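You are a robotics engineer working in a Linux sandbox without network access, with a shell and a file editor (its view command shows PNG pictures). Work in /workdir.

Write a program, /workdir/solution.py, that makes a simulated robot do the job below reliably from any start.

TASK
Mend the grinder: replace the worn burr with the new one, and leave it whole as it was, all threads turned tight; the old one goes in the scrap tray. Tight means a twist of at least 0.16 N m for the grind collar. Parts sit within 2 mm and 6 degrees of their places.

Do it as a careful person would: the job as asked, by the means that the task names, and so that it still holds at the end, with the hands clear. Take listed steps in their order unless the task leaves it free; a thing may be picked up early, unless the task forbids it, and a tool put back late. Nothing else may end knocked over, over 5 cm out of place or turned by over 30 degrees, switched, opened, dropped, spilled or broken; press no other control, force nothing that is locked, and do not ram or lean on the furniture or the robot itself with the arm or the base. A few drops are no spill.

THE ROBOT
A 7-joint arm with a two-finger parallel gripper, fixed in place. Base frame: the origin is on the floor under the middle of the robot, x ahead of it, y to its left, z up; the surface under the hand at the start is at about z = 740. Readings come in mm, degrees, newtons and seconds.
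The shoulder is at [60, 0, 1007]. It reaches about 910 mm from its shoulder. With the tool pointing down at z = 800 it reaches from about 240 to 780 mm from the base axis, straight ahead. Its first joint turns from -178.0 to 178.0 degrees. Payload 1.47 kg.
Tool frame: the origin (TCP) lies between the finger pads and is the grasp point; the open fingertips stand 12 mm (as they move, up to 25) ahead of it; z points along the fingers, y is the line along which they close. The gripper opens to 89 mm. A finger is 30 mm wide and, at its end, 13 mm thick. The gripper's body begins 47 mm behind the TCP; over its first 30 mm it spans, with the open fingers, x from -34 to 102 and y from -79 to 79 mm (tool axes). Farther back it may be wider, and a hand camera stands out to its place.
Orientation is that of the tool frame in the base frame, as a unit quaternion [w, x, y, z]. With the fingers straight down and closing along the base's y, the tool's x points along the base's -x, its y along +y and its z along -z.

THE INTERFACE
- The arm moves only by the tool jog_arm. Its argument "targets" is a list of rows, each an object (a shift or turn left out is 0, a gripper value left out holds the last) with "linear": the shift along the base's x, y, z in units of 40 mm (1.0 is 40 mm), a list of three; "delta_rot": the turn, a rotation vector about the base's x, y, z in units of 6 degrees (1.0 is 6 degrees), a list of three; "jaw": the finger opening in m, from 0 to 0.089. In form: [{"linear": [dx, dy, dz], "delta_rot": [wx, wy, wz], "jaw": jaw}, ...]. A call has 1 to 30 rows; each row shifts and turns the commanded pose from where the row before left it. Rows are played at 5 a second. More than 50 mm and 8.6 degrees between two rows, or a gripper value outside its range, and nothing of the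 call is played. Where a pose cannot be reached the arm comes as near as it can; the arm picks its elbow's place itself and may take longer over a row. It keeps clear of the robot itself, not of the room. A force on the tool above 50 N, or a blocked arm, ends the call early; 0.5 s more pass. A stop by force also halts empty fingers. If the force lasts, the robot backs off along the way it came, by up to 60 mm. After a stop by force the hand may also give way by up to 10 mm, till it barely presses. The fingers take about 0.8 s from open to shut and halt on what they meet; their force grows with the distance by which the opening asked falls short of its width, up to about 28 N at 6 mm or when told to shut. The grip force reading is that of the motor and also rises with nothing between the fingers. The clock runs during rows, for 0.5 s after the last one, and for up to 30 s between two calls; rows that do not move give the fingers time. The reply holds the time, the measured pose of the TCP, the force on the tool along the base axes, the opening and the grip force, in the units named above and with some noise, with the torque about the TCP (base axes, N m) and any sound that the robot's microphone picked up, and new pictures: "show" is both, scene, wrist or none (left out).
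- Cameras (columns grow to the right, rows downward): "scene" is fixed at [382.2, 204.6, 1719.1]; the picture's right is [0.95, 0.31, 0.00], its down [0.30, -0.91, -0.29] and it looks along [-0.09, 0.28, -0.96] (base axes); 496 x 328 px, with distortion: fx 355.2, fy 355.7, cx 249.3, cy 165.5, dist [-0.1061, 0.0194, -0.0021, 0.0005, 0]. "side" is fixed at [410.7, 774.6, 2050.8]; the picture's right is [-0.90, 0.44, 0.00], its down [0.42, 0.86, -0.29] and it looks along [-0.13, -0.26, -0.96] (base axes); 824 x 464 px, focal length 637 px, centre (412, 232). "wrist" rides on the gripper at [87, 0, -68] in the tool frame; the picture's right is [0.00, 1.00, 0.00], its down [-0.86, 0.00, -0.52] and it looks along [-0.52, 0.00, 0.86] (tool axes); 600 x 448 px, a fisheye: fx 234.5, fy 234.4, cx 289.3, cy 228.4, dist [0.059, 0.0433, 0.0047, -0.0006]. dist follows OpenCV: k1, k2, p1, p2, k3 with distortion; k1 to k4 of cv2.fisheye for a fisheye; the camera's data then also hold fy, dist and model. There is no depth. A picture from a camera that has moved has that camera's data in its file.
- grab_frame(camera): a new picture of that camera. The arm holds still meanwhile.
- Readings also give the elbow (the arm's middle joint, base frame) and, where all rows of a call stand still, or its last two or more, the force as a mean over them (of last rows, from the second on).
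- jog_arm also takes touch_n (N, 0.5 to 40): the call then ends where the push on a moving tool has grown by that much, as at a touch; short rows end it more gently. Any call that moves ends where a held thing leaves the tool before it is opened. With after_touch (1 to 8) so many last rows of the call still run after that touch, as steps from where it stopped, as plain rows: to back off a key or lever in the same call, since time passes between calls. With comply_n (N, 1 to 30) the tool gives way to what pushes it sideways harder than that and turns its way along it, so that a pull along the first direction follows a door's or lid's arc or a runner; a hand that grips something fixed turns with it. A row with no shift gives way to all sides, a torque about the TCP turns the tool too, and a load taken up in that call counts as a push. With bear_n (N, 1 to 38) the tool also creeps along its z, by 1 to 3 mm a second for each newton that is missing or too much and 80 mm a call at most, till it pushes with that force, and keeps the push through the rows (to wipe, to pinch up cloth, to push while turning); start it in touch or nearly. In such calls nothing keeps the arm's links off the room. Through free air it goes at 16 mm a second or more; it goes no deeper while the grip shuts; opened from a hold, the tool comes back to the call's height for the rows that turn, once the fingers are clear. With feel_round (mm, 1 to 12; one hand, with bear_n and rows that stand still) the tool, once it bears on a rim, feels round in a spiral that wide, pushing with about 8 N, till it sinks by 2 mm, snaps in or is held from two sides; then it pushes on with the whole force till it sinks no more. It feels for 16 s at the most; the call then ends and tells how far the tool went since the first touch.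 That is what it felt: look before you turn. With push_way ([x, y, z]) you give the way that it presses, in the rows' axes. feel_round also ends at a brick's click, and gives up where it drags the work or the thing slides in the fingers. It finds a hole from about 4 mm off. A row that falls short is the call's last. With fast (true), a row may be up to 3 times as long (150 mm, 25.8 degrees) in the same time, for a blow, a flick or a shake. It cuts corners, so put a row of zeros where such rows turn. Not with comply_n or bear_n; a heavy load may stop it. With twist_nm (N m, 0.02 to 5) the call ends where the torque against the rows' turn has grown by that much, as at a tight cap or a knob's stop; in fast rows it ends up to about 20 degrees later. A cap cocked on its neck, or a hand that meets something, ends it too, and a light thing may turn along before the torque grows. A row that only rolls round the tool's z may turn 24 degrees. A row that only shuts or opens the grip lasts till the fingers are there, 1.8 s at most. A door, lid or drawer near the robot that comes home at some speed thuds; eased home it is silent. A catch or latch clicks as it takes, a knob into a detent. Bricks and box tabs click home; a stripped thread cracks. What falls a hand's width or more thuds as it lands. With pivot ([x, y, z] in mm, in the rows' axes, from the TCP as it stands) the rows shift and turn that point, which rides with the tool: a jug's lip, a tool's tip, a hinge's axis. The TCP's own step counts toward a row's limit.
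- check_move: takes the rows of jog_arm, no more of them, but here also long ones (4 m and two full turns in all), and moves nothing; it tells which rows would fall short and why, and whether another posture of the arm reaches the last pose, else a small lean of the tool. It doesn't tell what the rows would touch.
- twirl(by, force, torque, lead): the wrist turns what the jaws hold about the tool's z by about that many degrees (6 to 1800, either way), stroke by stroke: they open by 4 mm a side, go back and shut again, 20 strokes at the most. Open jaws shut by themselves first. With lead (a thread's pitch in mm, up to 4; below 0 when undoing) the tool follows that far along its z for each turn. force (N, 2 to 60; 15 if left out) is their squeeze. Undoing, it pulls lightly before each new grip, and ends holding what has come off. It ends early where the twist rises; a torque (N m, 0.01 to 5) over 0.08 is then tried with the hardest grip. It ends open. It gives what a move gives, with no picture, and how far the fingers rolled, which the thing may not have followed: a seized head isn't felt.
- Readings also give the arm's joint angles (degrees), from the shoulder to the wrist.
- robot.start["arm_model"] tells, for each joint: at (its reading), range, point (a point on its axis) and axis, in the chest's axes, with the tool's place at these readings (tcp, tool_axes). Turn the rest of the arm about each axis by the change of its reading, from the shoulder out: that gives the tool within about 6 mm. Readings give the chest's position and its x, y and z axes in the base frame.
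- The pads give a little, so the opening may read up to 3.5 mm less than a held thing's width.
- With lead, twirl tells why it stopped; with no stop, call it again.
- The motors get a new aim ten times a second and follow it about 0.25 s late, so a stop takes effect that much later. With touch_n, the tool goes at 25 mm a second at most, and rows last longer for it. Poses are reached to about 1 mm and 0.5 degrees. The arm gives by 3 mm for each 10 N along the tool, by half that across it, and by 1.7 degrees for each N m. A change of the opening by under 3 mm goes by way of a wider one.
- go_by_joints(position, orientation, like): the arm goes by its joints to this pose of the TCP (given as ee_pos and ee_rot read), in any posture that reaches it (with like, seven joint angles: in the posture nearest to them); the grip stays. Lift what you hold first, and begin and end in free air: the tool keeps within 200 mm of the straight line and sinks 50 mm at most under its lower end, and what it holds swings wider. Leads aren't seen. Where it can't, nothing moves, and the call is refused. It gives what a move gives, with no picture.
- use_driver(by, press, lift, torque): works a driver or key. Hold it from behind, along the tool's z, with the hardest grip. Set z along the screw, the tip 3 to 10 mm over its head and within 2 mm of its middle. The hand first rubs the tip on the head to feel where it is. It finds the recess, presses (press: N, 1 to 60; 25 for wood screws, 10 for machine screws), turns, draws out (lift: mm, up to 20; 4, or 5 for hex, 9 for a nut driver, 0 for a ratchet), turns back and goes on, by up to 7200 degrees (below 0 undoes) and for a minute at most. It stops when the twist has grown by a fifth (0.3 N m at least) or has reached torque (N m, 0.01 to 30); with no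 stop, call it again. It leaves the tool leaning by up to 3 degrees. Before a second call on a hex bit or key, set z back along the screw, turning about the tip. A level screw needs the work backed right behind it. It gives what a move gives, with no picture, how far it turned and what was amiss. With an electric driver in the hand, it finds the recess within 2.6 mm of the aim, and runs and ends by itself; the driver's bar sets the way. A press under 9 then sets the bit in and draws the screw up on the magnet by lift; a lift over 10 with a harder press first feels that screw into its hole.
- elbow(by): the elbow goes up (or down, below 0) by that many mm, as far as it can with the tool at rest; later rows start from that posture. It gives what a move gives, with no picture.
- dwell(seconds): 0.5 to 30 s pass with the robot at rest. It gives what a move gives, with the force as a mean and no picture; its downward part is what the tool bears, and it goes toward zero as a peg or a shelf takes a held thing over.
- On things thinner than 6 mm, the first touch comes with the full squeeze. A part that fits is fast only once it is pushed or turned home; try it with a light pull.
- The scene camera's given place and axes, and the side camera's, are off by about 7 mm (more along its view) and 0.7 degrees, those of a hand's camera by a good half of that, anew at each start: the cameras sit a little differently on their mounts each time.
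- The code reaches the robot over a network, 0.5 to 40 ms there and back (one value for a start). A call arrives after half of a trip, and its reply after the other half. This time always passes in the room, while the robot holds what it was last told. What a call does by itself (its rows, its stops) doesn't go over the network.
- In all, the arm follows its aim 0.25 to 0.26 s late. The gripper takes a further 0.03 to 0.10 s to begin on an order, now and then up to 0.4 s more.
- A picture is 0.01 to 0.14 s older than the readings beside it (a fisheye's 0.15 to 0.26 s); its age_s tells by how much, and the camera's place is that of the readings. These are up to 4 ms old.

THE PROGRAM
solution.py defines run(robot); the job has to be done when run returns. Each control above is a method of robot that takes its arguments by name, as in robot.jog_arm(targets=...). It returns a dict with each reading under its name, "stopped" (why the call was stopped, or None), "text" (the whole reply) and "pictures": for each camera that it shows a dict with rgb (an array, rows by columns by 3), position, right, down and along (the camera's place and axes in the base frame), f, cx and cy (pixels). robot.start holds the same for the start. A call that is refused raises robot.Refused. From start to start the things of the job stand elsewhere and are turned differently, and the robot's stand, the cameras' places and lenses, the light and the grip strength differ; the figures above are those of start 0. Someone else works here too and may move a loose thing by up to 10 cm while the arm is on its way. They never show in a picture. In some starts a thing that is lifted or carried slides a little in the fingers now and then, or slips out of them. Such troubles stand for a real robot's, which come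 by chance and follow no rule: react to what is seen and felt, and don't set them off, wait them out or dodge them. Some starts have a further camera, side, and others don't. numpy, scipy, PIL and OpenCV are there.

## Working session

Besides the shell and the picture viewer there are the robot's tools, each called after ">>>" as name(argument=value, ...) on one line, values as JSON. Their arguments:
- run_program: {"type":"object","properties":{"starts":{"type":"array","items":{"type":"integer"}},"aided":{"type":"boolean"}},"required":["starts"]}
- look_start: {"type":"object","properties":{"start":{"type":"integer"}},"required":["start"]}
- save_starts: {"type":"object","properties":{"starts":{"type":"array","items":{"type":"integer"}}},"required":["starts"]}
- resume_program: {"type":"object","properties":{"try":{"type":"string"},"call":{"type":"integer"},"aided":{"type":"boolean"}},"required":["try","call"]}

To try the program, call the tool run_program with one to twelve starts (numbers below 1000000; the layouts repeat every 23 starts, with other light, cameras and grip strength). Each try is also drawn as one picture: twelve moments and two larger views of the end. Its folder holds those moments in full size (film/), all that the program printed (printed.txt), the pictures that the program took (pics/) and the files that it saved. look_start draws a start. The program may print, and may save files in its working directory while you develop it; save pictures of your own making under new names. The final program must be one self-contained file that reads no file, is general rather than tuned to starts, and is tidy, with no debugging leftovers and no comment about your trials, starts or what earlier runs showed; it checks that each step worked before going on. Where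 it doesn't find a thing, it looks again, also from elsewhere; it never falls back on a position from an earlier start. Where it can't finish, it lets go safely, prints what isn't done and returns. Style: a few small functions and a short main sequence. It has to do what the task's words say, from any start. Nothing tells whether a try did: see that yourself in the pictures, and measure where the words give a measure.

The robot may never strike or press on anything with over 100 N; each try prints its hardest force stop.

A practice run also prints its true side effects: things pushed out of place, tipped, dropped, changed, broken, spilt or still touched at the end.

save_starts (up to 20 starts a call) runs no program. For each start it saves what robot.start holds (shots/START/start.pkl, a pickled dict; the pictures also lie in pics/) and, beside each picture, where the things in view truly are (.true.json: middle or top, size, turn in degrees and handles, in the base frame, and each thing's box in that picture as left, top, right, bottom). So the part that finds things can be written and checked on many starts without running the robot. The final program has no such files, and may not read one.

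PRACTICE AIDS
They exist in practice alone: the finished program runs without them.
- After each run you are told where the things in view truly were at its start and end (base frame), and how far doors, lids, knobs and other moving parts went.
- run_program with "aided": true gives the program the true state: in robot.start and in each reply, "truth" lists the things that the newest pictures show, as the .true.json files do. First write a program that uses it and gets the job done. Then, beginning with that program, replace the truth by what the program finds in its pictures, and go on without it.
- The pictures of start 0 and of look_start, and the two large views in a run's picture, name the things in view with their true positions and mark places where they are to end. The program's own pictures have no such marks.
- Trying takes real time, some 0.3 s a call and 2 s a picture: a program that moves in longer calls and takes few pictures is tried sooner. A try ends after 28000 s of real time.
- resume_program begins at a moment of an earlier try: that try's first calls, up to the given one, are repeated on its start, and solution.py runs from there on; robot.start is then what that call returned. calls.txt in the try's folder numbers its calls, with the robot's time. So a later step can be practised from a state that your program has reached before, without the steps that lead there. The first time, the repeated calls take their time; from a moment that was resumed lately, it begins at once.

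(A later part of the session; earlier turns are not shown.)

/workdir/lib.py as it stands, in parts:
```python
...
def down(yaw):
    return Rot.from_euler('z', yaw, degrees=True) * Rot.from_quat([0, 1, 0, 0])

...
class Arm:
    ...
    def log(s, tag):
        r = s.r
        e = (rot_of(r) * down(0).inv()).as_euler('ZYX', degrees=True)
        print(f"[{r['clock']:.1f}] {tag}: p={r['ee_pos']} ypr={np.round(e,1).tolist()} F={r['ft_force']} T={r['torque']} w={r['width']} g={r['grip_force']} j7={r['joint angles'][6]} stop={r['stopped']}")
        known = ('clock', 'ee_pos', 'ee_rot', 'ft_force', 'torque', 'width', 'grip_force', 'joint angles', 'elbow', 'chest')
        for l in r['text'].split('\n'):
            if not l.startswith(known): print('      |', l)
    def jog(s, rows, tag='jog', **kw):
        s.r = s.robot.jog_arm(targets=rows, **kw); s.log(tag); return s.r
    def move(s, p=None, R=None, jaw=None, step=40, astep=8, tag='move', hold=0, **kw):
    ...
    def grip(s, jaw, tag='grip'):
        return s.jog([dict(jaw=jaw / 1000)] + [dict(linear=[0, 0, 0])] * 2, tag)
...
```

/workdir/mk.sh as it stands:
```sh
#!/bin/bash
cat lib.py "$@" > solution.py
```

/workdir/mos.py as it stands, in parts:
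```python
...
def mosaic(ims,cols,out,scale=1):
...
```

View /workdir/v/a.png

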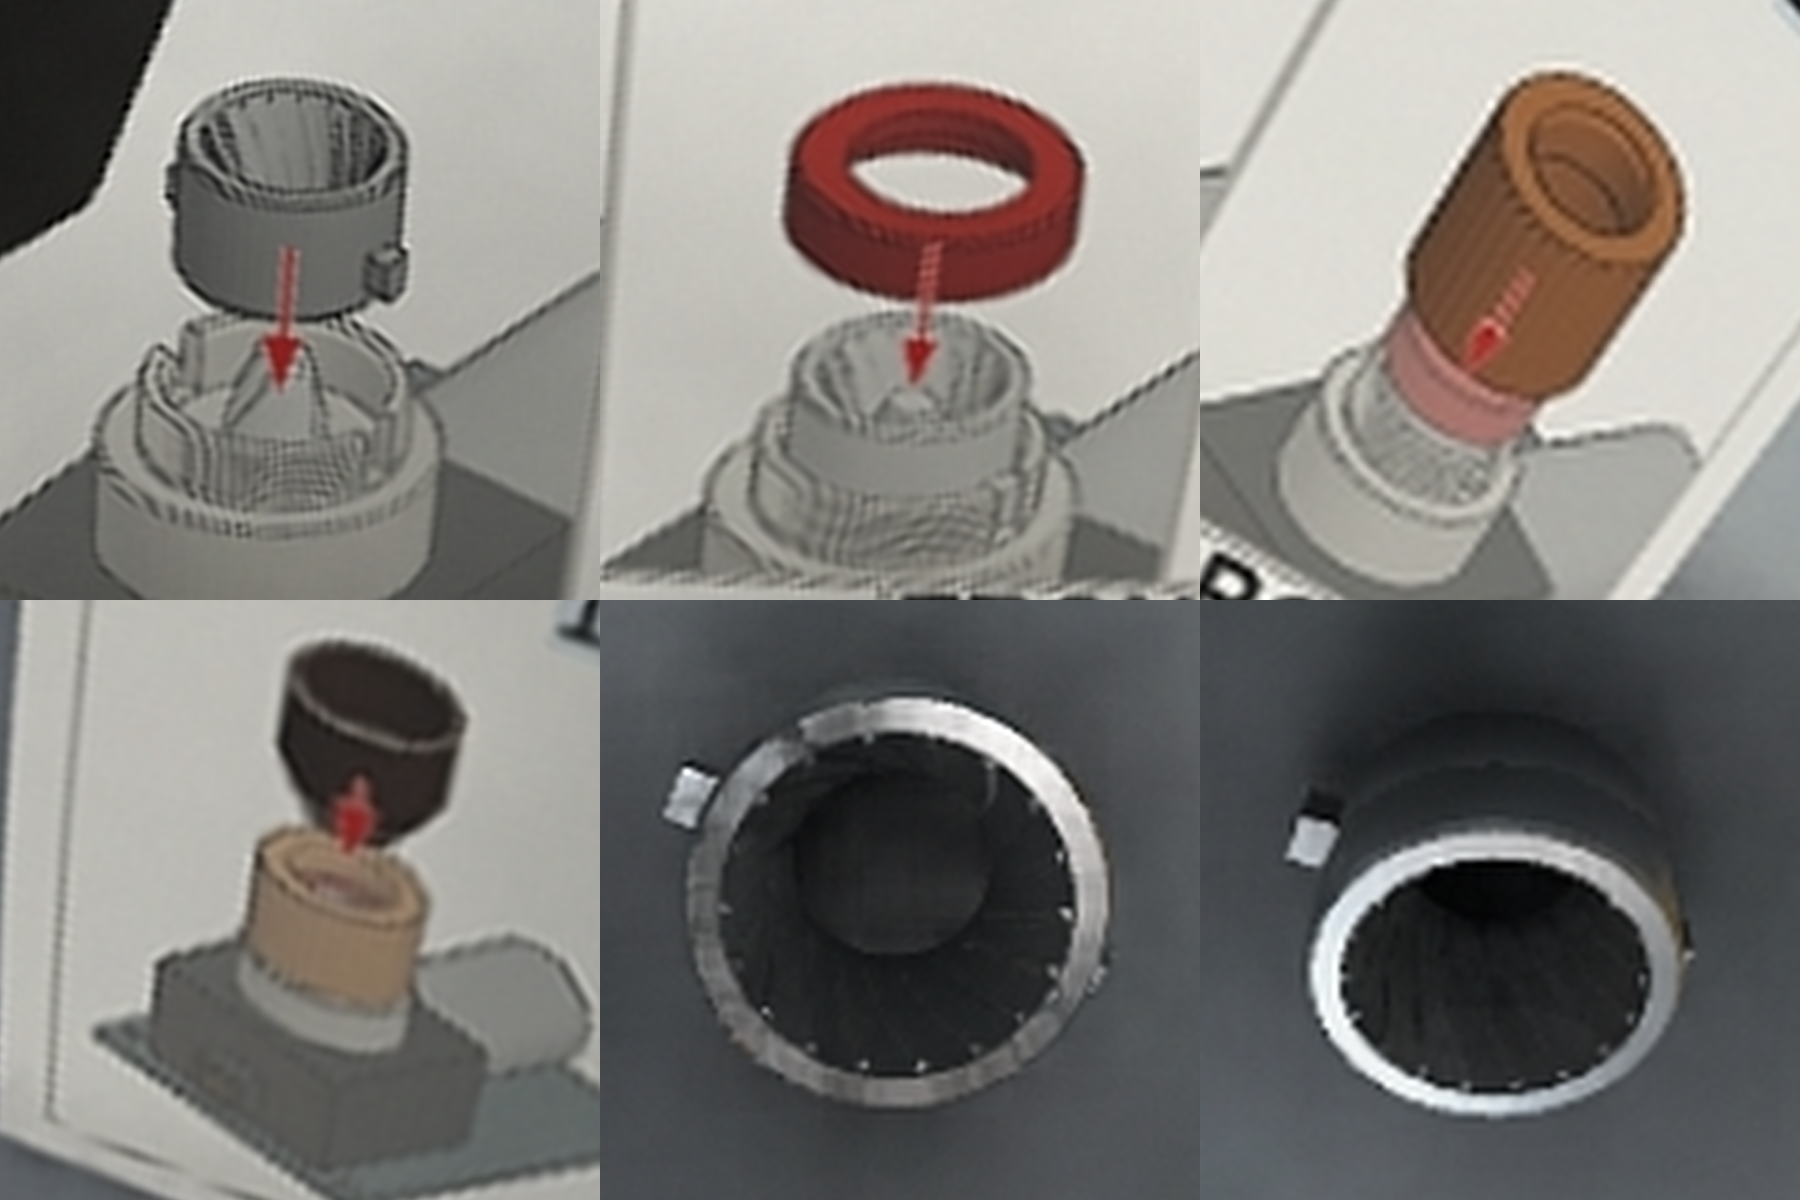

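```bash
cd /workdir; cat >> lib.py <<'E'

def truth(r, tag=''):
    for t in r.get('truth', []):
        if 'leaflet' not in t['name']:
            print('   T', tag, t['name'], t.get('centre', t.get('top')), t.get('yaw'), t.get('tilt'), t.get('foot_top_z'))

def peek(a, cam='wrist'):
    r = a.robot.grab_frame(camera=cam); truth(r); return r['pictures'][cam]

def exact(a, p, R=None, n=2, tag='exact'):
    for _ in range(n):
        a.move(p, R, hold=2, tag=tag)
        if np.linalg.norm(np.array(a.r['ee_pos']) - p) < 0.4: break
E
sed -i "s/'elbow', 'chest')/'elbow', 'chest', 'joints allow')/" lib.py
cat > e2.py <<'E'

def run(robot):
    a = Arm(robot)
    G = np.array([220, 530, 0.]); Z = np.array([0, 0, 1.])
    R = down(-90)
    a.move(G + 950 * Z, R, hold=1)
    exact(a, G + 888 * Z, R, 3)
    peek(a)
    a.grip(0)
    peek(a)
    for k in range(4):
        a.jog([dict(linear=[0, 0, 1.5 / 40])] + [dict(linear=[0, 0, 0])] * 3, 'pull')
    a.move(G + 925 * Z, R, step=5, touch_n=15)
    peek(a)
    a.move((90, 480, 925), R)
    a.move((90, 480, 790), R)
    a.move((90, 480, 770), R, step=3, touch_n=3)
    a.grip(89)
    peek(a)
    a.move((90, 480, 920), R)
    peek(a)
    a.move(G + 920 * Z, R, hold=1)
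    peek(a)
    exact(a, G + 845 * Z, R, 3)
    peek(a)
    a.grip(0)
E
./mk.sh e2.py
```

```text
(no output)
```

>>> run_program(starts=[0], aided=true)

```text
start 0: the program ran to its end; ended at 30 s after 27 calls; force stops 0; side effects: grinder collar is still touched; picture: runs/004_start0/film.png
truly, at the start (base frame, mm): new burr middle [371.0, 433.0, 752.0], turned -114.0 degrees; bean funnel middle [220.0, 530.0, 873.0], turned 0.0 degrees; grind collar middle [220.0, 530.0, 837.0], turned 0.0 degrees; worn burr middle [220.0, 530.0, 828.0], turned 0.0 degrees; scrap tray top [375.0, 561.0, 744.0], turned 26.0 degrees; grinder leaflet middle [257.0, 782.0, 873.0], turned 2.0 degrees
truly, at the end (base frame, mm): new burr middle [371.0, 433.0, 752.0], turned -114.0 degrees; burr retainer middle [220.0, 530.0, 838.0], turned 0.0 degrees; bean funnel middle [89.0, 480.0, 766.0], turned 0.0 degrees; grind collar middle [220.0, 530.0, 837.0], turned 0.0 degrees; worn burr middle [220.0, 530.0, 828.0], turned 0.0 degrees; scrap tray top [375.0, 561.0, 744.0], turned 26.0 degrees; scrap tray middle [375.0, 561.0, 754.0], turned 26.0 degrees; grinder leaflet middle [257.0, 782.0, 873.0], turned 2.0 degrees
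0, 480.0, 766.0] 0.0 0 [740.0, 792.0]
   T  grind collar [220.0, 530.0, 837.0] 0.0 0 [818.0, 857.0]
   T  worn burr [220.0, 530.0, 828.0] 0.0 0 [816.0, 840.0]
   T  scrap tray [375.0, 561.0, 744.0] 26.0 None None
   T  scrap tray [375.0, 561.0, 754.0] 26.0 0 [740.0, 768.0]
[22.8] move: p=[90.7, 478.7, 921.1] ypr=[-89.9, -0.0, 0.2] F=[-0.2, 1.0, -1.4] T=[0.02, -0.01, 0.01] w=88.7 g=0.1 j7=-3.8 stop=None
   T  new burr [371.0, 433.0, 752.0] -114.0 0 [740.0, 764.0]
   T  burr retainer [220.0, 530.0, 838.0] 0.0 0 [833.0, 844.0]
   T  bean funnel [89.0, 480.0, 766.0] 0.0 0 [740.0, 792.0]
   T  grind collar [220.0, 530.0, 837.0] 0.0 0 [818.0, 857.0]
   T  worn burr [220.0, 530.0, 828.0] 0.0 0 [816.0, 840.0]
   T  scrap tray [375.0, 561.0, 744.0] 26.0 None None
   T  scrap tray [375.0, 561.0, 754.0] 26.0 0 [740.0, 768.0]
[24.4] move: p=[219.3, 531.8, 919.0] ypr=[-89.9, -0.2, -0.0] F=[0.7, -0.8, 0.0] T=[0.01, -0.01, -0.01] w=88.7 g=0.0 j7=-18.7 stop=None
   T  new burr [371.0, 433.0, 752.0] -114.0 0 [740.0, 764.0]
   T  burr retainer [220.0, 530.0, 838.0] 0.0 0 [833.0, 844.0]
   T  bean funnel [89.0, 480.0, 766.0] 0.0 0 [740.0, 792.0]
   T  grind collar [220.0, 530.0, 837.0] 0.0 0 [818.0, 857.0]
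   T  worn burr [220.0, 530.0, 828.0] 0.0 0 [816.0, 840.0]
   T  scrap tray [375.0, 561.0, 744.0] 26.0 None None
   T  scrap tray [375.0, 561.0, 754.0] 26.0 0 [740.0, 768.0]
[25.8] exact: p=[219.0, 530.9, 845.9] ypr=[-89.8, 0.1, -0.2] F=[0.5, -0.8, -0.2] T=[0.01, 0.03, 0.0] w=88.7 g=0.1 j7=-19.3 stop=None
      | mean force: [0.07, 0.33, -0.75]
[26.9] exact: p=[219.9, 529.9, 844.5] ypr=[-90.2, 0.2, 0.2] F=[0.5, -0.4, 0.4] T=[0.01, -0.01, -0.02] w=88.7 g=0.0 j7=-18.9 stop=None
      | mean force: [0.22, 0.45, -0.17]
[28.0] exact: p=[219.9, 529.9, 844.4] ypr=[-90.2, 0.2, 0.2] F=[-0.1, 0.3, 1.1] T=[-0.02, 0.01, -0.01] w=88.7 g=0.0 j7=-18.9 stop=None
      | mean force: [-0.17, -0.14, 0.09]
   T  new burr [371.0, 433.0, 752.0] -114.0 0 [740.0, 764.0]
   T  burr retainer [220.0, 530.0, 838.0] 0.0 0 [833.0, 844.0]
   T  bean funnel [89.0, 480.0, 766.0] 0.0 0 [740.0, 792.0]
   T  grind collar [220.0, 530.0, 837.0] 0.0 0 [818.0, 857.0]
   T  worn burr [220.0, 530.0, 828.0] 0.0 0 [816.0, 840.0]
   T  scrap tray [375.0, 561.0, 744.0] 26.0 None None
   T  scrap tray [375.0, 561.0, 754.0] 26.0 0 [740.0, 768.0]
[29.7] grip: p=[220.0, 529.9, 844.6] ypr=[-90.2, 0.1, 0.1] F=[-0.1, -1.0, 0.2] T=[-0.01, -0.02, -0.02] w=56.8 g=27.7 j7=-18.9 stop=None
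      | mean force: [-0.27, -0.23, 0.17]
```

```bash
cd /workdir; d=$(ls -d runs/* | tail -1); cat $d/printed.txt | grep -v -e 'new burr' -e 'scrap' | head -50; ls $d/pics/*.png; tail -3 $d/calls.txt
```

```text
[3.2] move: p=[219.4, 528.7, 949.6] ypr=[-90.2, -0.2, -0.1] F=[-0.3, 1.0, 0.3] T=[-0.01, 0.0, -0.02] w=88.8 g=0.1 j7=-17.8 stop=None
[4.5] exact: p=[217.4, 530.1, 888.0] ypr=[-89.7, 0.3, 0.2] F=[-0.3, -0.1, -1.1] T=[0.03, -0.01, -0.02] w=88.8 g=0.1 j7=-19.0 stop=None
      | mean force: [0.15, 0.13, -0.83]
[5.7] exact: p=[221.3, 530.8, 888.6] ypr=[-90.2, -0.2, -0.1] F=[-0.2, -0.6, -0.7] T=[-0.02, 0.01, -0.01] w=88.8 g=0.1 j7=-19.0 stop=None
      | mean force: [-0.05, 0.29, 0.16]
[6.8] exact: p=[220.6, 530.5, 887.4] ypr=[-89.9, 0.2, 0.1] F=[0.7, -0.2, 0.2] T=[0.0, 0.01, -0.03] w=88.8 g=0.0 j7=-19.1 stop=None
      | mean force: [-0.28, -0.02, 0.08]
   T  bean funnel [220.0, 530.0, 873.0] 0.0 0 [847.0, 899.0]
   T  grind collar [220.0, 530.0, 837.0] 0.0 0 [818.0, 857.0]
   T  worn burr [220.0, 530.0, 828.0] 0.0 0 [816.0, 840.0]
[8.5] grip: p=[220.5, 530.5, 887.4] ypr=[-89.9, 0.2, 0.0] F=[-0.2, 0.4, -0.1] T=[-0.01, -0.01, -0.01] w=54.8 g=28.6 j7=-19.2 stop=None
      | mean force: [0.01, -0.13, 0.17]
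   T  bean funnel [221.0, 530.0, 873.0] 0.0 0 [847.0, 899.0]
   T  grind collar [220.0, 530.0, 837.0] 0.0 0 [818.0, 857.0]
   T  worn burr [220.0, 530.0, 828.0] 0.0 0 [816.0, 840.0]
[9.8] pull: p=[220.4, 530.4, 888.2] ypr=[-89.9, 0.2, 0.0] F=[0.2, -0.2, -0.6] T=[-0.03, -0.01, 0.0] w=54.8 g=27.9 j7=-19.2 stop=None
      | mean force: [0.09, -0.02, -0.26]
[11.2] pull: p=[221.2, 530.8, 890.1] ypr=[-89.9, 0.2, 0.0] F=[0.2, 0.0, 0.6] T=[-0.01, -0.01, 0.02] w=54.8 g=27.5 j7=-19.2 stop=None
      | mean force: [0.18, 0.02, -0.26]
[12.5] pull: p=[221.2, 530.6, 892.1] ypr=[-89.9, 0.2, 0.0] F=[-0.9, -0.4, -0.2] T=[-0.07, 0.01, -0.01] w=54.8 g=27.2 j7=-19.2 stop=None
      | mean force: [-0.08, 0.02, -0.01]
[13.8] pull: p=[221.3, 530.9, 892.9] ypr=[-89.9, 0.2, 0.0] F=[-0.1, -1.1, 0.5] T=[0.0, 0.04, 0.01] w=54.8 g=27.7 j7=-19.2 stop=None
      | mean force: [-0.1, -0.17, -0.3]
[15.7] move: p=[219.7, 530.2, 926.1] ypr=[-89.9, 0.2, 0.0] F=[-0.2, 0.3, -0.6] T=[0.01, -0.01, -0.04] w=54.8 g=28.1 j7=-18.7 stop=None
   T  burr retainer [220.0, 530.0, 838.0] 0.0 0 [833.0, 844.0]
   T  bean funnel [220.0, 530.0, 912.0] 0.0 0 [886.0, 938.0]
   T  grind collar [220.0, 530.0, 837.0] 0.0 0 [818.0, 857.0]
   T  worn burr [220.0, 530.0, 828.0] 0.0 0 [816.0, 840.0]
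[17.0] move: p=[91.4, 478.1, 924.3] ypr=[-89.9, -0.2, -0.2] F=[0.4, 0.0, 0.2] T=[0.06, 0.02, -0.01] w=54.8 g=28.3 j7=-4.0 stop=None
[18.3] move: p=[89.6, 480.8, 789.2] ypr=[-89.8, 0.1, 0.1] F=[0.0, -0.1, 0.9] T=[0.0, -0.01, -0.01] w=54.8 g=27.8 j7=-4.5 stop=None
[20.0] move: p=[89.3, 480.6, 780.3] ypr=[-89.8, -0.1, 0.1] F=[0.7, 0.6, 0.2] T=[0.04, 0.01, 0.0] w=54.8 g=27.7 j7=-4.5 stop=stopped in row 6: the force on the tool changed by as much as was asked; the commanded pose now lies on the row's line, as far along as the tool got
      | stopped in row 6: the force on the tool changed by as much as was asked; the commanded pose now lies on the row's line, as far along as the tool got
[21.5] grip: p=[89.3, 480.7, 780.3] ypr=[-90.4, -0.1, 0.1] F=[0.0, 0.0, 0.2] T=[-0.02, -0.01, 0.02] w=88.7 g=0.1 j7=-4.0 stop=None
      | mean force: [0.13, 0.07, -0.14]
   T  bean funnel [89.0, 480.0, 766.0] 0.0 0 [740.0, 792.0]
   T  grind collar [220.0, 530.0, 837.0] 0.0 0 [818.0, 857.0]
   T  worn burr [220.0, 530.0, 828.0] 0.0 0 [816.0, 840.0]
[22.8] move: p=[90.7, 478.7, 921.1] ypr=[-89.9, -0.0, 0.2] F=[-0.2, 1.0, -1.4] T=[0.02, -0.01, 0.01] w=88.7 g=0.1 j7=-3.8 stop=None
   T  burr retainer [220.0, 530.0, 838.0] 0.0 0 [833.0, 844.0]
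   T  bean funnel [89.0, 480.0, 766.0] 0.0 0 [740.0, 792.0]
   T  grind collar [220.0, 530.0, 837.0] 0.0 0 [818.0, 857.0]
   T  worn burr [220.0, 530.0, 828.0] 0.0 0 [816.0, 840.0]
[24.4] move: p=[219.3, 531.8, 919.0] ypr=[-89.9, -0.2, -0.0] F=[0.7, -0.8, 0.0] T=[0.01, -0.01, -0.01] w=88.7 g=0.0 j7=-18.7 stop=None
   T  burr retainer [220.0, 530.0, 838.0] 0.0 0 [833.0, 844.0]
   T  bean funnel [89.0, 480.0, 766.0] 0.0 0 [740.0, 792.0]
   T  grind collar [220.0, 530.0, 837.0] 0.0 0 [818.0, 857.0]
   T  worn burr [220.0, 530.0, 828.0] 0.0 0 [816.0, 840.0]
[25.8] exact: p=[219.0, 530.9, 845.9] ypr=[-89.8, 0.1, -0.2] F=[0.5, -0.8, -0.2] T=[0.01, 0.03, 0.0] w=88.7 g=0.1 j7=-19.3 stop=None
      | mean force: [0.07, 0.33, -0.75]
[26.9] exact: p=[219.9, 529.9, 844.5] ypr=[-90.2, 0.2, 0.2] F=[0.5, -0.4, 0.4] T=[0.01, -0.01, -0.02] w=88.7 g=0.0 j7=-18.9 stop=None
runs/004_start0/pics/000_scene.png
runs/004_start0/pics/000_side.png
runs/004_start0/pics/000_wrist.png
runs/004_start0/pics/006_wrist.png
runs/004_start0/pics/008_wrist.png
runs/004_start0/pics/015_wrist.png
runs/004_start0/pics/021_wrist.png
runs/004_start0/pics/024_wrist.png
runs/004_start0/pics/026_wrist.png
runs/004_start0/pics/031_wrist.png
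25 28.0 s jog_arm
26 28.0 s grab_frame
27 29.7 s jog_arm
```

```bash
cd /workdir; sed -i "s/if 'leaflet' not in t\['name'\]:/if t['name'] in WATCH:/" lib.py; echo "WATCH = ['grind collar']" >> lib.py
cat > e3.py <<'E'

def run(robot):
    a = Arm(robot)
    G = np.array([220, 530, 0.]); Z = np.array([0, 0, 1.])
    for k in range(3):
        a.jog([dict(delta_rot=[0, 0, 2 / 6])] + [dict(linear=[0, 0, 0])] * 2, 'turn')
    a.jog([dict(delta_rot=[0, 0, 4 / 6])] * 10 + [dict(linear=[0, 0, 0])] * 2, 'turn')
    peek(a)
    for k in range(4):
        a.r = robot.twirl(by=-360, force=25, lead=-2); a.log('twirl')
        peek(a)
        if a.r['width'] < 59: break
E
./mk.sh e3.py
```

```text
(no output)
```

>>> resume_program(try="004_start0", call=27, aided=true)

```text
start 0: the program ran to its end; ended at 179 s after 13 calls; force stops 0; side effects: none; picture: runs/005_start0/film.png
truly, at the start (base frame, mm): new burr middle [371.0, 433.0, 752.0], turned -114.0 degrees; bean funnel middle [220.0, 530.0, 873.0], turned 0.0 degrees; grind collar middle [220.0, 530.0, 837.0], turned 0.0 degrees; worn burr middle [220.0, 530.0, 828.0], turned 0.0 degrees; scrap tray top [375.0, 561.0, 744.0], turned 26.0 degrees; grinder leaflet middle [257.0, 782.0, 873.0], turned 2.0 degrees
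truly, at the end (base frame, mm): new burr middle [371.0, 433.0, 752.0], turned -114.0 degrees; burr retainer middle [220.0, 530.0, 838.0], turned 0.0 degrees; bean funnel middle [89.0, 480.0, 766.0], turned 0.0 degrees; grind collar middle [220.0, 530.0, 842.0], turned 176.0 degrees; worn burr middle [220.0, 530.0, 828.0], turned 0.0 degrees; scrap tray top [375.0, 561.0, 744.0], turned 26.0 degrees; scrap tray middle [375.0, 561.0, 754.0], turned 26.0 degrees; grinder leaflet middle [257.0, 782.0, 873.0], turned 2.0 degrees
[30.8] turn: p=[220.2, 529.7, 844.4] ypr=[-88.4, 0.1, 0.1] F=[-0.4, -1.0, 0.1] T=[-0.01, -0.02, -0.28] w=56.7 g=27.0 j7=-20.7 stop=None
      | mean force: [-0.48, -0.4, 0.34]
[31.9] turn: p=[220.2, 529.7, 844.4] ypr=[-86.4, 0.1, 0.1] F=[-0.7, 2.3, -0.2] T=[-0.01, 0.01, -0.32] w=56.7 g=27.9 j7=-22.5 stop=None
      | mean force: [-0.31, 2.26, -0.08]
[33.0] turn: p=[220.2, 529.7, 844.4] ypr=[-84.7, 0.1, 0.1] F=[0.4, 3.0, 0.8] T=[-0.04, 0.0, -0.33] w=56.7 g=27.7 j7=-24.1 stop=None
      | mean force: [0.01, 2.41, 0.27]
[36.0] turn: p=[220.3, 529.7, 844.6] ypr=[-43.8, 0.1, 0.1] F=[-1.5, 3.0, 2.2] T=[-0.03, 0.04, -0.05] w=56.7 g=28.0 j7=-63.1 stop=None
      | mean force: [-0.78, 2.59, 1.54]
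   T  grind collar [220.0, 530.0, 838.0] 46.0 0 [818.0, 857.0]
[69.2] twirl: p=[220.2, 529.9, 846.6] ypr=[-43.8, -0.1, -0.1] F=[0.3, -0.1, -0.1] T=[0.02, 0.0, 0.02] w=71.1 g=0.0 j7=-56.9 stop=None
      | mean force: [-0.19, -0.09, 0.02]
      | fingers rolled: -360.0
      | strokes: 4
   T  grind collar [220.0, 530.0, 839.0] 46.0 0 [820.0, 859.0]
[105.8] twirl: p=[220.2, 529.8, 849.4] ypr=[-43.3, -0.6, -0.0] F=[-0.9, -0.4, 0.0] T=[-0.07, 0.01, -0.01] w=71.1 g=0.1 j7=-52.8 stop=None
      | mean force: [-0.05, 0.01, 0.17]
      | fingers rolled: -360.0
      | strokes: 4
   T  grind collar [220.0, 530.0, 841.0] 47.0 0 [821.0, 860.0]
[142.0] twirl: p=[220.3, 529.1, 851.1] ypr=[-42.8, -1.1, 0.6] F=[0.2, 0.6, -1.1] T=[-0.01, -0.01, 0.01] w=71.5 g=0.1 j7=-51.0 stop=None
      | mean force: [0.04, -0.12, -0.05]
      | fingers rolled: -360.0
      | strokes: 4
   T  grind collar [220.0, 530.0, 842.0] 47.0 0 [822.0, 861.0]
[178.9] twirl: p=[220.2, 529.9, 854.9] ypr=[-88.9, -0.4, 0.2] F=[0.2, -0.2, -0.6] T=[0.05, 0.0, -0.01] w=71.2 g=0.1 j7=-8.3 stop=it turns too hard, or the strokes slip, at about 0.93 N m
      | mean force: [0.05, 0.03, 0.08]
      | fingers rolled: -173.0
      | strokes: 5
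      | stopped: it turns too hard, or the strokes slip, at about 0.93 N m
   T  grind collar [220.0, 530.0, 842.0] 176.0 0 [822.0, 861.0]
```

```bash
cd /workdir; ls runs/005_start0/pics/*.png; python3 -c "
from camlib import *; from mos import *
import glob
fs=['runs/004_start0/pics/%03d_wrist.png'%n for n in (6,15,21,26,31)]+sorted(glob.glob('runs/005_start0/pics/*wrist.png'))[-4:]
mosaic([cv2.imread(f) for f in fs],3,'v/a.png')
"
```

```text
runs/005_start0/pics/039_wrist.png
runs/005_start0/pics/042_wrist.png
runs/005_start0/pics/045_wrist.png
runs/005_start0/pics/048_wrist.png
runs/005_start0/pics/051_wrist.png
```

View /workdir/v/a.png

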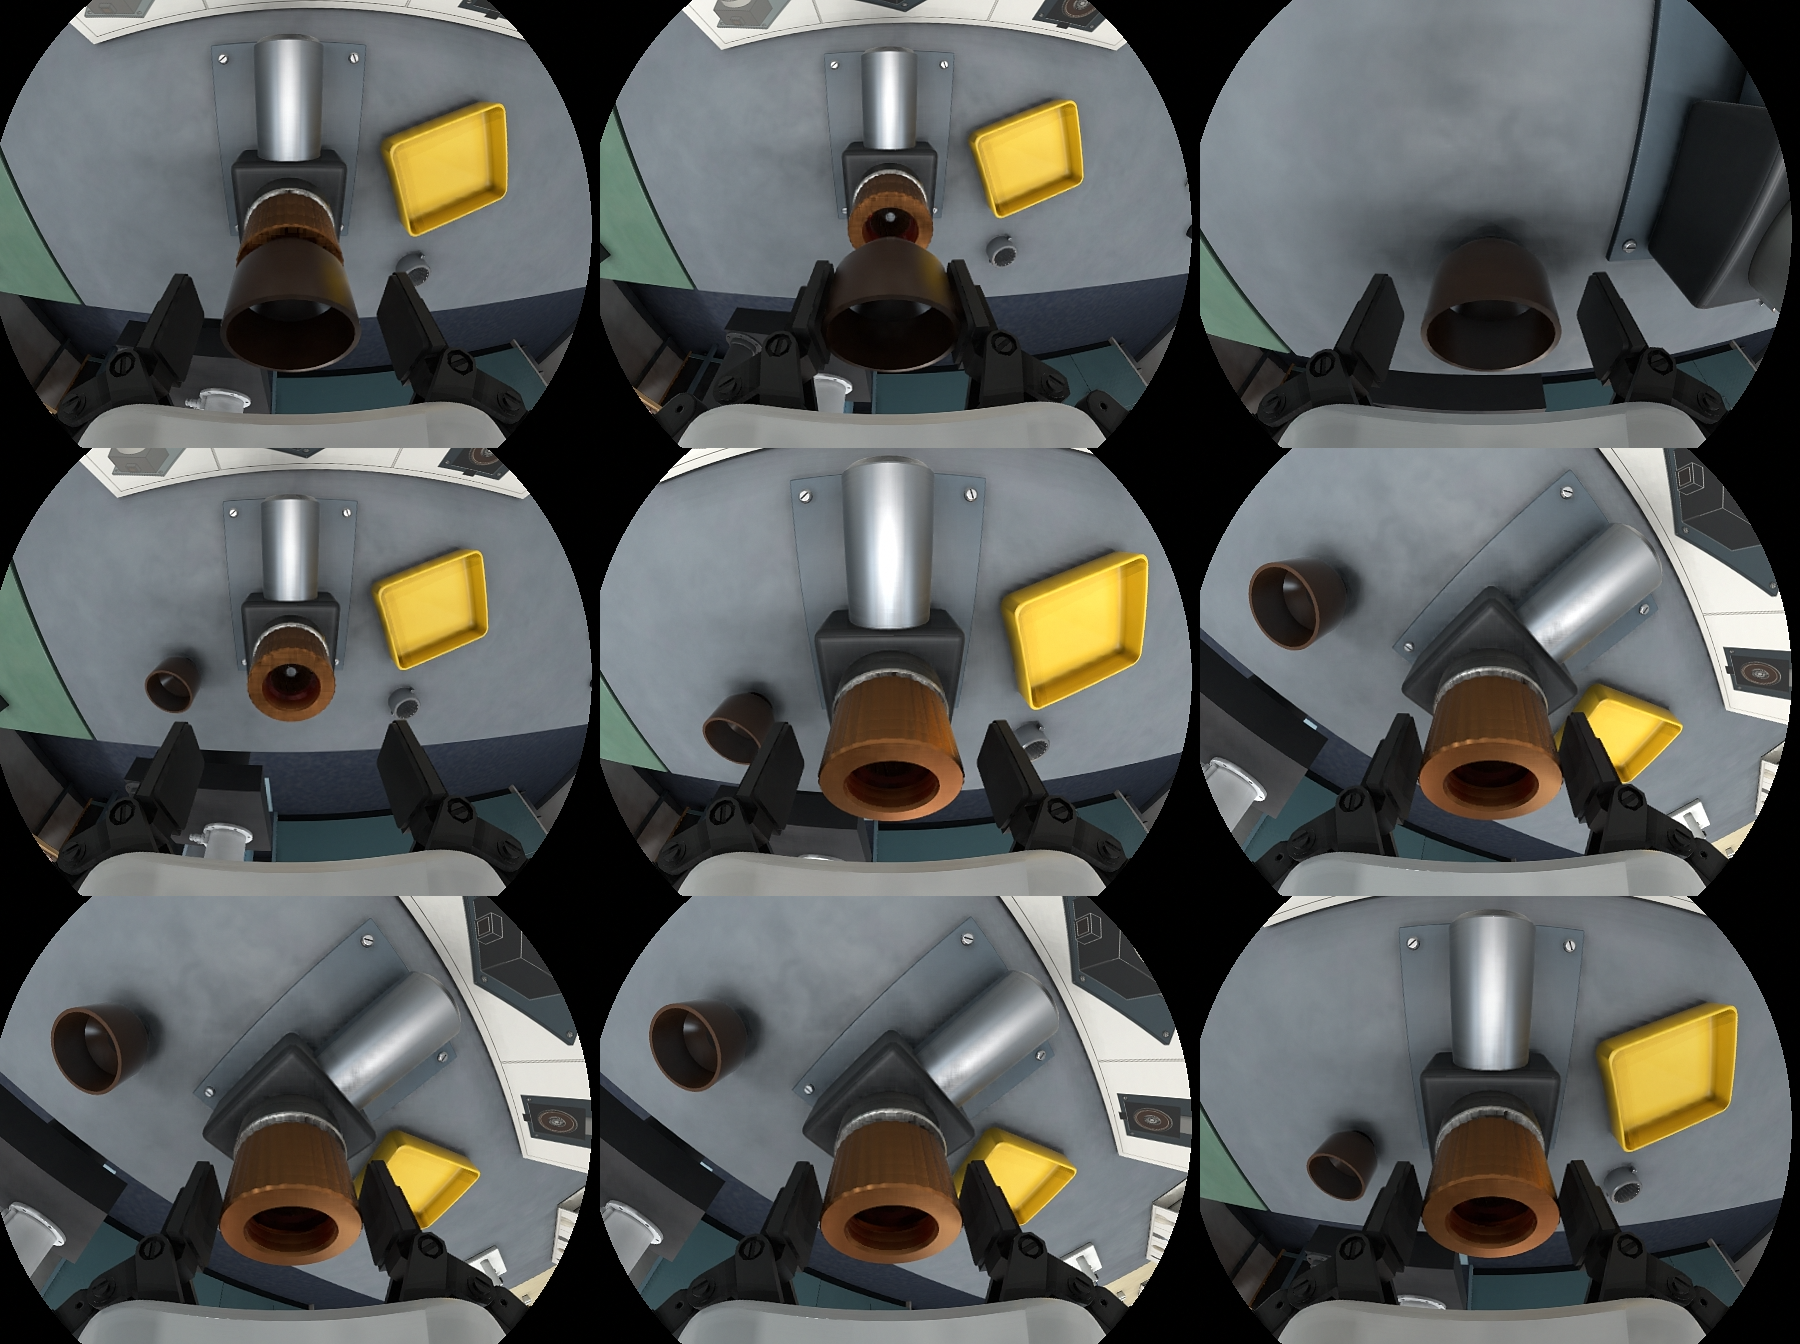

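```bash
cd /workdir; cat > e3.py <<'E'
Z0 = dict(linear=[0, 0, 0])
def run(robot):
    a = Arm(robot)
    G = np.array([220, 530, 0.]); Z = np.array([0, 0, 1.])
    a.jog([dict(delta_rot=[0, 0, 10 / 6])] * 12 + [Z0] * 2, 'turn')
    tot = 120
    for k in range(6):
        a.grip(68)
        a.jog([dict(delta_rot=[0, 0, -20 / 6])] * 14 + [Z0] * 2, 'back')
        exact(a, G + (844.5 + tot / 360 * 1.25) * Z, down(-250))
        a.grip(0)
        for j in range(4):
            a.jog([dict(delta_rot=[0, 0, 14 / 6], linear=[0, 0, 1.25 * 14 / 360 / 40])] * 5 + [Z0] * 2, f'turn{tot}', twist_nm=0.6)
            tot += 70
            if a.r['stopped']: break
        peek(a)
        if a.r['stopped']: break
        a.jog([dict(linear=[0, 0, 1.5 / 40])] + [Z0] * 2, 'pull')
        if a.r['mean force'][2] > -1: break
        a.jog([dict(linear=[0, 0, -1.5 / 40])] + [Z0] * 2, 'unpull')
E
python3 - <<'E'
s=open('/workdir/lib.py').read()
s=s.replace("""F={r['ft_force']} T""","""F={r.get('mean force', r['ft_force'])} T""").replace("'joints allow')","'joints allow', 'mean force', 'stopped')")
open('/workdir/lib.py','w').write(s)
E
./mk.sh e3.py
```

```text
(no output)
```

>>> resume_program(try="004_start0", call=27, aided=true)

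```text
start 0: the program ran to its end; ended at 51 s after 12 calls; force stops 0; side effects: grinder collar is still touched; picture: runs/006_start0/film.png
truly, at the start (base frame, mm): new burr middle [371.0, 433.0, 752.0], turned -114.0 degrees; bean funnel middle [220.0, 530.0, 873.0], turned 0.0 degrees; grind collar middle [220.0, 530.0, 837.0], turned 0.0 degrees; worn burr middle [220.0, 530.0, 828.0], turned 0.0 degrees; scrap tray top [375.0, 561.0, 744.0], turned 26.0 degrees; grinder leaflet middle [257.0, 782.0, 873.0], turned 2.0 degrees
truly, at the end (base frame, mm): new burr middle [371.0, 433.0, 752.0], turned -114.0 degrees; burr retainer middle [220.0, 530.0, 838.0], turned 0.0 degrees; bean funnel middle [89.0, 480.0, 766.0], turned 0.0 degrees; grind collar middle [220.0, 530.0, 839.0], turned 40.0 degrees; worn burr middle [220.0, 530.0, 828.0], turned 0.0 degrees; scrap tray top [375.0, 561.0, 744.0], turned 26.0 degrees; scrap tray middle [375.0, 561.0, 754.0], turned 26.0 degrees; grinder leaflet middle [257.0, 782.0, 873.0], turned 2.0 degrees
[33.0] turn: p=[220.3, 529.8, 844.9] ypr=[30.2, 0.1, 0.1] F=[-2.3, 0.87, 2.43] T=[-0.04, 0.0, 0.0] w=56.7 g=27.0 j7=-132.2 stop=None
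[34.3] grip: p=[221.1, 528.4, 844.7] ypr=[30.2, 0.1, 0.1] F=[-0.56, 0.05, 0.31] T=[0.03, 0.02, -0.02] w=68.5 g=0.0 j7=-132.3 stop=None
[38.0] back: p=[221.1, 528.7, 845.2] ypr=[110.1, -0.2, 0.1] F=[-0.27, 0.25, -0.03] T=[0.01, -0.03, -0.01] w=68.5 g=0.0 j7=129.9 stop=None
[39.2] exact: p=[219.5, 530.6, 843.8] ypr=[110.2, -0.2, 0.1] F=[0.22, -0.06, 0.1] T=[0.0, 0.01, -0.02] w=68.5 g=0.0 j7=130.0 stop=None
[40.3] exact: p=[220.2, 529.7, 845.0] ypr=[109.7, 0.3, -0.4] F=[0.0, -0.07, -0.26] T=[-0.01, 0.0, 0.02] w=68.5 g=0.0 j7=131.1 stop=None
[41.8] grip: p=[220.3, 529.7, 845.1] ypr=[109.7, 0.3, -0.4] F=[0.14, -0.02, 0.0] T=[-0.02, 0.03, -0.01] w=57.8 g=27.6 j7=131.0 stop=None
[43.7] turn120: p=[220.7, 530.1, 845.4] ypr=[179.9, 0.2, -0.3] F=[0.71, -0.02, 0.76] T=[-0.02, -0.03, 0.02] w=57.8 g=27.7 j7=65.4 stop=None
[45.6] turn190: p=[220.5, 530.4, 845.6] ypr=[-110.1, 0.4, -0.4] F=[-0.25, 2.28, 1.9] T=[-0.09, 0.01, -0.02] w=57.8 g=27.6 j7=-0.9 stop=None
[47.5] turn260: p=[219.8, 530.4, 846.1] ypr=[-40.2, 0.5, -0.4] F=[-0.29, 2.66, 1.9] T=[-0.03, 0.01, -0.02] w=57.8 g=27.7 j7=-66.1 stop=None
[49.4] turn330: p=[219.6, 529.7, 846.4] ypr=[29.8, 0.5, -0.4] F=[-2.1, -0.14, 3.6] T=[0.01, -0.02, -0.06] w=57.8 g=27.9 j7=-131.7 stop=None
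   T  grind collar [220.0, 530.0, 839.0] 40.0 0 [820.0, 859.0]
[50.5] pull: p=[219.6, 529.7, 846.4] ypr=[29.7, 0.4, -0.4] F=[-1.84, -0.05, 1.72] T=[0.03, -0.02, 0.04] w=57.8 g=27.5 j7=-131.5 stop=None
```

```bash
cd /workdir; d=$(ls -d runs/* | tail -1); cat $d/printed.txt | head -32
```

```text
[33.0] turn: p=[220.3, 529.8, 844.9] ypr=[30.2, 0.1, 0.1] F=[-2.3, 0.87, 2.43] T=[-0.04, 0.0, 0.0] w=56.7 g=27.0 j7=-132.2 stop=None
[34.3] grip: p=[221.1, 528.4, 844.7] ypr=[30.2, 0.1, 0.1] F=[-0.56, 0.05, 0.31] T=[0.03, 0.02, -0.02] w=68.5 g=0.0 j7=-132.3 stop=None
[38.0] back: p=[221.1, 528.7, 845.2] ypr=[110.1, -0.2, 0.1] F=[-0.27, 0.25, -0.03] T=[0.01, -0.03, -0.01] w=68.5 g=0.0 j7=129.9 stop=None
[39.2] exact: p=[219.5, 530.6, 843.8] ypr=[110.2, -0.2, 0.1] F=[0.22, -0.06, 0.1] T=[0.0, 0.01, -0.02] w=68.5 g=0.0 j7=130.0 stop=None
[40.3] exact: p=[220.2, 529.7, 845.0] ypr=[109.7, 0.3, -0.4] F=[0.0, -0.07, -0.26] T=[-0.01, 0.0, 0.02] w=68.5 g=0.0 j7=131.1 stop=None
[41.8] grip: p=[220.3, 529.7, 845.1] ypr=[109.7, 0.3, -0.4] F=[0.14, -0.02, 0.0] T=[-0.02, 0.03, -0.01] w=57.8 g=27.6 j7=131.0 stop=None
[43.7] turn120: p=[220.7, 530.1, 845.4] ypr=[179.9, 0.2, -0.3] F=[0.71, -0.02, 0.76] T=[-0.02, -0.03, 0.02] w=57.8 g=27.7 j7=65.4 stop=None
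[45.6] turn190: p=[220.5, 530.4, 845.6] ypr=[-110.1, 0.4, -0.4] F=[-0.25, 2.28, 1.9] T=[-0.09, 0.01, -0.02] w=57.8 g=27.6 j7=-0.9 stop=None
[47.5] turn260: p=[219.8, 530.4, 846.1] ypr=[-40.2, 0.5, -0.4] F=[-0.29, 2.66, 1.9] T=[-0.03, 0.01, -0.02] w=57.8 g=27.7 j7=-66.1 stop=None
[49.4] turn330: p=[219.6, 529.7, 846.4] ypr=[29.8, 0.5, -0.4] F=[-2.1, -0.14, 3.6] T=[0.01, -0.02, -0.06] w=57.8 g=27.9 j7=-131.7 stop=None
   T  grind collar [220.0, 530.0, 839.0] 40.0 0 [820.0, 859.0]
[50.5] pull: p=[219.6, 529.7, 846.4] ypr=[29.7, 0.4, -0.4] F=[-1.84, -0.05, 1.72] T=[0.03, -0.02, 0.04] w=57.8 g=27.5 j7=-131.5 stop=None
```

```bash
cd /workdir; cat > e3.py <<'E'
Z0 = dict(linear=[0, 0, 0])
def run(robot):
    a = Arm(robot)
    G = np.array([220, 530, 0.]); Z = np.array([0, 0, 1.])
    tot = 400
    for k in range(6):
        a.grip(68)
        a.jog([dict(delta_rot=[0, 0, -20 / 6])] * 14 + [Z0] * 2, 'back')
        exact(a, G + (844.5 + tot / 360 * 1.5) * Z, down(-250))
        a.grip(0)
        for j in range(4):
            a.jog([dict(delta_rot=[0, 0, 14 / 6], linear=[0, 0, 1.5 * 14 / 360 / 40])] * 5 + [Z0] * 2, f'turn{tot}', twist_nm=0.6)
            tot += 70
            if a.r['stopped']: break
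        peek(a)
        if a.r['stopped']: break
        z = a.r['ee_pos'][2]
        a.jog([dict(linear=[0, 0, 3 / 40])] + [Z0] * 2, 'pull')
        if a.r['ee_pos'][2] > z + 1.5: break
        a.jog([dict(linear=[0, 0, -3 / 40])] + [Z0] * 2, 'unpull')
E
./mk.sh e3.py
```

```text
(no output)
```

>>> resume_program(try="006_start0", call=38, aided=true)

```text
start 0: the program ran to its end; ended at 105 s after 35 calls; force stops 0; side effects: grinder collar is still touched; picture: runs/007_start0/film.png
truly, at the start (base frame, mm): new burr middle [371.0, 433.0, 752.0], turned -114.0 degrees; bean funnel middle [220.0, 530.0, 873.0], turned 0.0 degrees; grind collar middle [220.0, 530.0, 837.0], turned 0.0 degrees; worn burr middle [220.0, 530.0, 828.0], turned 0.0 degrees; scrap tray top [375.0, 561.0, 744.0], turned 26.0 degrees; grinder leaflet middle [257.0, 782.0, 873.0], turned 2.0 degrees
truly, at the end (base frame, mm): new burr middle [371.0, 433.0, 752.0], turned -114.0 degrees; burr retainer middle [220.0, 530.0, 838.0], turned 0.0 degrees; bean funnel middle [89.0, 480.0, 766.0], turned 0.0 degrees; grind collar middle [220.0, 531.0, 845.0], turned 160.0 degrees; worn burr middle [220.0, 530.0, 828.0], turned 0.0 degrees; scrap tray top [375.0, 561.0, 744.0], turned 26.0 degrees; scrap tray middle [375.0, 561.0, 754.0], turned 26.0 degrees; grinder leaflet middle [257.0, 782.0, 873.0], turned 2.0 degrees
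op=None
[77.9] grip: p=[220.0, 530.2, 847.8] ypr=[109.9, 0.3, -0.2] F=[-0.01, 0.02, 0.27] T=[0.02, 0.01, -0.02] w=57.9 g=27.8 j7=130.7 stop=None
[79.8] turn680: p=[219.9, 530.0, 848.1] ypr=[180.0, 0.2, -0.2] F=[1.19, -2.07, 0.67] T=[-0.03, 0.02, 0.01] w=57.9 g=27.7 j7=65.3 stop=None
[81.7] turn750: p=[220.2, 529.6, 848.4] ypr=[-110.0, 0.1, -0.2] F=[0.45, -2.84, 1.31] T=[0.01, 0.01, -0.04] w=57.9 g=27.5 j7=0.0 stop=None
[83.6] turn820: p=[220.4, 529.7, 848.7] ypr=[-40.0, 0.1, -0.3] F=[2.57, 1.01, -0.2] T=[-0.01, 0.0, -0.06] w=57.9 g=28.0 j7=-66.3 stop=None
[85.5] turn890: p=[220.3, 529.8, 848.7] ypr=[29.9, 0.2, -0.3] F=[1.93, -1.49, -1.21] T=[-0.2, -0.1, 0.06] w=57.9 g=27.3 j7=-132.0 stop=None
   T  grind collar [220.0, 530.0, 842.0] -120.0 0 [822.0, 861.0]
[86.7] pull: p=[220.3, 529.8, 848.8] ypr=[29.8, 0.2, -0.2] F=[3.47, 3.93, -7.72] T=[-0.2, -0.08, 0.01] w=57.9 g=27.5 j7=-131.9 stop=None
[87.8] unpull: p=[220.3, 529.8, 848.7] ypr=[29.8, 0.2, -0.2] F=[1.36, -2.43, -1.66] T=[-0.2, -0.09, -0.01] w=57.9 g=27.7 j7=-131.9 stop=None
[89.1] grip: p=[220.0, 531.0, 849.9] ypr=[29.8, 0.2, -0.2] F=[0.25, -0.5, -0.55] T=[-0.01, 0.01, 0.0] w=67.8 g=0.1 j7=-131.9 stop=None
[92.8] back: p=[219.3, 529.8, 849.3] ypr=[109.7, 0.2, -0.1] F=[0.03, 0.24, 0.08] T=[-0.02, 0.0, -0.01] w=67.8 g=0.0 j7=131.2 stop=None
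[93.9] exact: p=[219.6, 530.0, 848.3] ypr=[110.2, -0.1, -0.1] F=[0.07, -0.08, -0.14] T=[0.0, -0.01, 0.0] w=67.8 g=0.1 j7=130.6 stop=None
[95.0] exact: p=[220.6, 530.3, 849.2] ypr=[110.2, -0.1, -0.1] F=[0.24, 0.25, 0.13] T=[-0.03, -0.02, 0.0] w=67.8 g=0.1 j7=130.5 stop=None
[96.5] grip: p=[220.3, 529.9, 849.4] ypr=[110.1, -0.2, 0.4] F=[-0.24, -0.48, 1.33] T=[-0.02, 0.04, -0.01] w=57.5 g=27.2 j7=130.3 stop=None
[98.4] turn960: p=[220.2, 530.0, 849.7] ypr=[-179.9, -0.1, 0.3] F=[-2.02, -2.46, 3.55] T=[0.01, 0.0, -0.03] w=57.5 g=27.6 j7=65.3 stop=None
[100.3] turn1030: p=[220.6, 530.2, 850.1] ypr=[-110.0, -0.1, 0.3] F=[-0.28, -0.14, 0.19] T=[0.01, 0.02, 0.02] w=57.5 g=27.5 j7=0.2 stop=None
[102.2] turn1100: p=[220.5, 530.5, 850.2] ypr=[-40.1, -0.1, 0.0] F=[-0.01, -1.16, -0.01] T=[-0.01, -0.01, -0.04] w=57.5 g=27.5 j7=-66.4 stop=None
[104.2] turn1170: p=[220.5, 530.3, 850.1] ypr=[29.8, 0.1, 0.3] F=[-0.19, -0.82, 0.13] T=[0.03, 0.02, -0.02] w=57.5 g=27.4 j7=-132.0 stop=None
   T  grind collar [220.0, 530.0, 842.0] 160.0 0 [822.0, 862.0]
[105.3] pull: p=[220.4, 530.9, 853.5] ypr=[29.7, 0.1, 0.3] F=[0.14, -1.03, -0.03] T=[-0.05, -0.01, 0.03] w=57.5 g=27.3 j7=-131.9 stop=None
```

```bash
cd /workdir; d=$(ls -d runs/* | tail -1); cat $d/printed.txt | grep -v -e exact -e back| head -32; tail -3 $d/calls.txt
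```

```text
[51.6] grip: p=[219.9, 530.1, 846.6] ypr=[29.7, 0.4, -0.2] F=[-0.1, -0.18, 0.32] T=[-0.01, -0.02, 0.02] w=67.6 g=0.1 j7=-132.3 stop=None
[59.0] grip: p=[220.5, 529.5, 846.7] ypr=[110.2, -0.3, 0.2] F=[-0.06, -0.4, 1.36] T=[-0.04, 0.01, 0.0] w=57.2 g=27.2 j7=130.3 stop=None
[60.9] turn400: p=[220.4, 529.9, 847.0] ypr=[-179.4, -0.3, 0.1] F=[2.18, 4.63, -0.09] T=[-0.05, 0.01, -0.01] w=57.2 g=27.5 j7=64.9 stop=None
[62.8] turn470: p=[220.2, 530.1, 847.3] ypr=[-109.3, -0.1, 0.1] F=[1.58, 3.71, 0.27] T=[-0.1, 0.03, -0.04] w=57.2 g=27.2 j7=-0.7 stop=None
[64.8] turn540: p=[220.1, 530.3, 847.5] ypr=[-39.4, -0.0, 0.3] F=[0.17, 3.43, 0.09] T=[-0.01, 0.02, -0.07] w=57.2 g=27.7 j7=-67.0 stop=None
[66.7] turn610: p=[220.2, 530.1, 847.8] ypr=[30.3, -0.1, 0.2] F=[0.52, 0.95, 0.13] T=[-0.03, 0.0, 0.04] w=57.2 g=27.7 j7=-133.3 stop=None
   T  grind collar [220.0, 530.0, 840.0] -39.0 0 [821.0, 860.0]
[67.8] pull: p=[220.2, 530.0, 847.8] ypr=[30.3, -0.1, 0.2] F=[2.6, 3.95, -5.19] T=[0.08, 0.01, 0.01] w=57.2 g=27.3 j7=-133.1 stop=None
[68.9] unpull: p=[220.2, 530.0, 847.8] ypr=[30.3, -0.1, 0.2] F=[1.41, 3.9, -0.54] T=[-0.03, 0.03, 0.0] w=57.2 g=27.8 j7=-133.1 stop=None
[70.6] grip: p=[220.2, 530.1, 847.8] ypr=[30.3, -0.1, 0.2] F=[-0.07, -0.12, 0.03] T=[0.03, 0.03, -0.01] w=67.9 g=0.0 j7=-133.1 stop=None
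[77.9] grip: p=[220.0, 530.2, 847.8] ypr=[109.9, 0.3, -0.2] F=[-0.01, 0.02, 0.27] T=[0.02, 0.01, -0.02] w=57.9 g=27.8 j7=130.7 stop=None
[79.8] turn680: p=[219.9, 530.0, 848.1] ypr=[180.0, 0.2, -0.2] F=[1.19, -2.07, 0.67] T=[-0.03, 0.02, 0.01] w=57.9 g=27.7 j7=65.3 stop=None
[81.7] turn750: p=[220.2, 529.6, 848.4] ypr=[-110.0, 0.1, -0.2] F=[0.45, -2.84, 1.31] T=[0.01, 0.01, -0.04] w=57.9 g=27.5 j7=0.0 stop=None
[83.6] turn820: p=[220.4, 529.7, 848.7] ypr=[-40.0, 0.1, -0.3] F=[2.57, 1.01, -0.2] T=[-0.01, 0.0, -0.06] w=57.9 g=28.0 j7=-66.3 stop=None
[85.5] turn890: p=[220.3, 529.8, 848.7] ypr=[29.9, 0.2, -0.3] F=[1.93, -1.49, -1.21] T=[-0.2, -0.1, 0.06] w=57.9 g=27.3 j7=-132.0 stop=None
   T  grind collar [220.0, 530.0, 842.0] -120.0 0 [822.0, 861.0]
[86.7] pull: p=[220.3, 529.8, 848.8] ypr=[29.8, 0.2, -0.2] F=[3.47, 3.93, -7.72] T=[-0.2, -0.08, 0.01] w=57.9 g=27.5 j7=-131.9 stop=None
[87.8] unpull: p=[220.3, 529.8, 848.7] ypr=[29.8, 0.2, -0.2] F=[1.36, -2.43, -1.66] T=[-0.2, -0.09, -0.01] w=57.9 g=27.7 j7=-131.9 stop=None
[89.1] grip: p=[220.0, 531.0, 849.9] ypr=[29.8, 0.2, -0.2] F=[0.25, -0.5, -0.55] T=[-0.01, 0.01, 0.0] w=67.8 g=0.1 j7=-131.9 stop=None
[96.5] grip: p=[220.3, 529.9, 849.4] ypr=[110.1, -0.2, 0.4] F=[-0.24, -0.48, 1.33] T=[-0.02, 0.04, -0.01] w=57.5 g=27.2 j7=130.3 stop=None
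[98.4] turn960: p=[220.2, 530.0, 849.7] ypr=[-179.9, -0.1, 0.3] F=[-2.02, -2.46, 3.55] T=[0.01, 0.0, -0.03] w=57.5 g=27.6 j7=65.3 stop=None
[100.3] turn1030: p=[220.6, 530.2, 850.1] ypr=[-110.0, -0.1, 0.3] F=[-0.28, -0.14, 0.19] T=[0.01, 0.02, 0.02] w=57.5 g=27.5 j7=0.2 stop=None
[102.2] turn1100: p=[220.5, 530.5, 850.2] ypr=[-40.1, -0.1, 0.0] F=[-0.01, -1.16, -0.01] T=[-0.01, -0.01, -0.04] w=57.5 g=27.5 j7=-66.4 stop=None
[104.2] turn1170: p=[220.5, 530.3, 850.1] ypr=[29.8, 0.1, 0.3] F=[-0.19, -0.82, 0.13] T=[0.03, 0.02, -0.02] w=57.5 g=27.4 j7=-132.0 stop=None
   T  grind collar [220.0, 530.0, 842.0] 160.0 0 [822.0, 862.0]
[105.3] pull: p=[220.4, 530.9, 853.5] ypr=[29.7, 0.1, 0.3] F=[0.14, -1.03, -0.03] T=[-0.05, -0.01, 0.03] w=57.5 g=27.3 j7=-131.9 stop=None
71 104.2 s jog_arm
72 104.2 s grab_frame
73 105.3 s jog_arm
```

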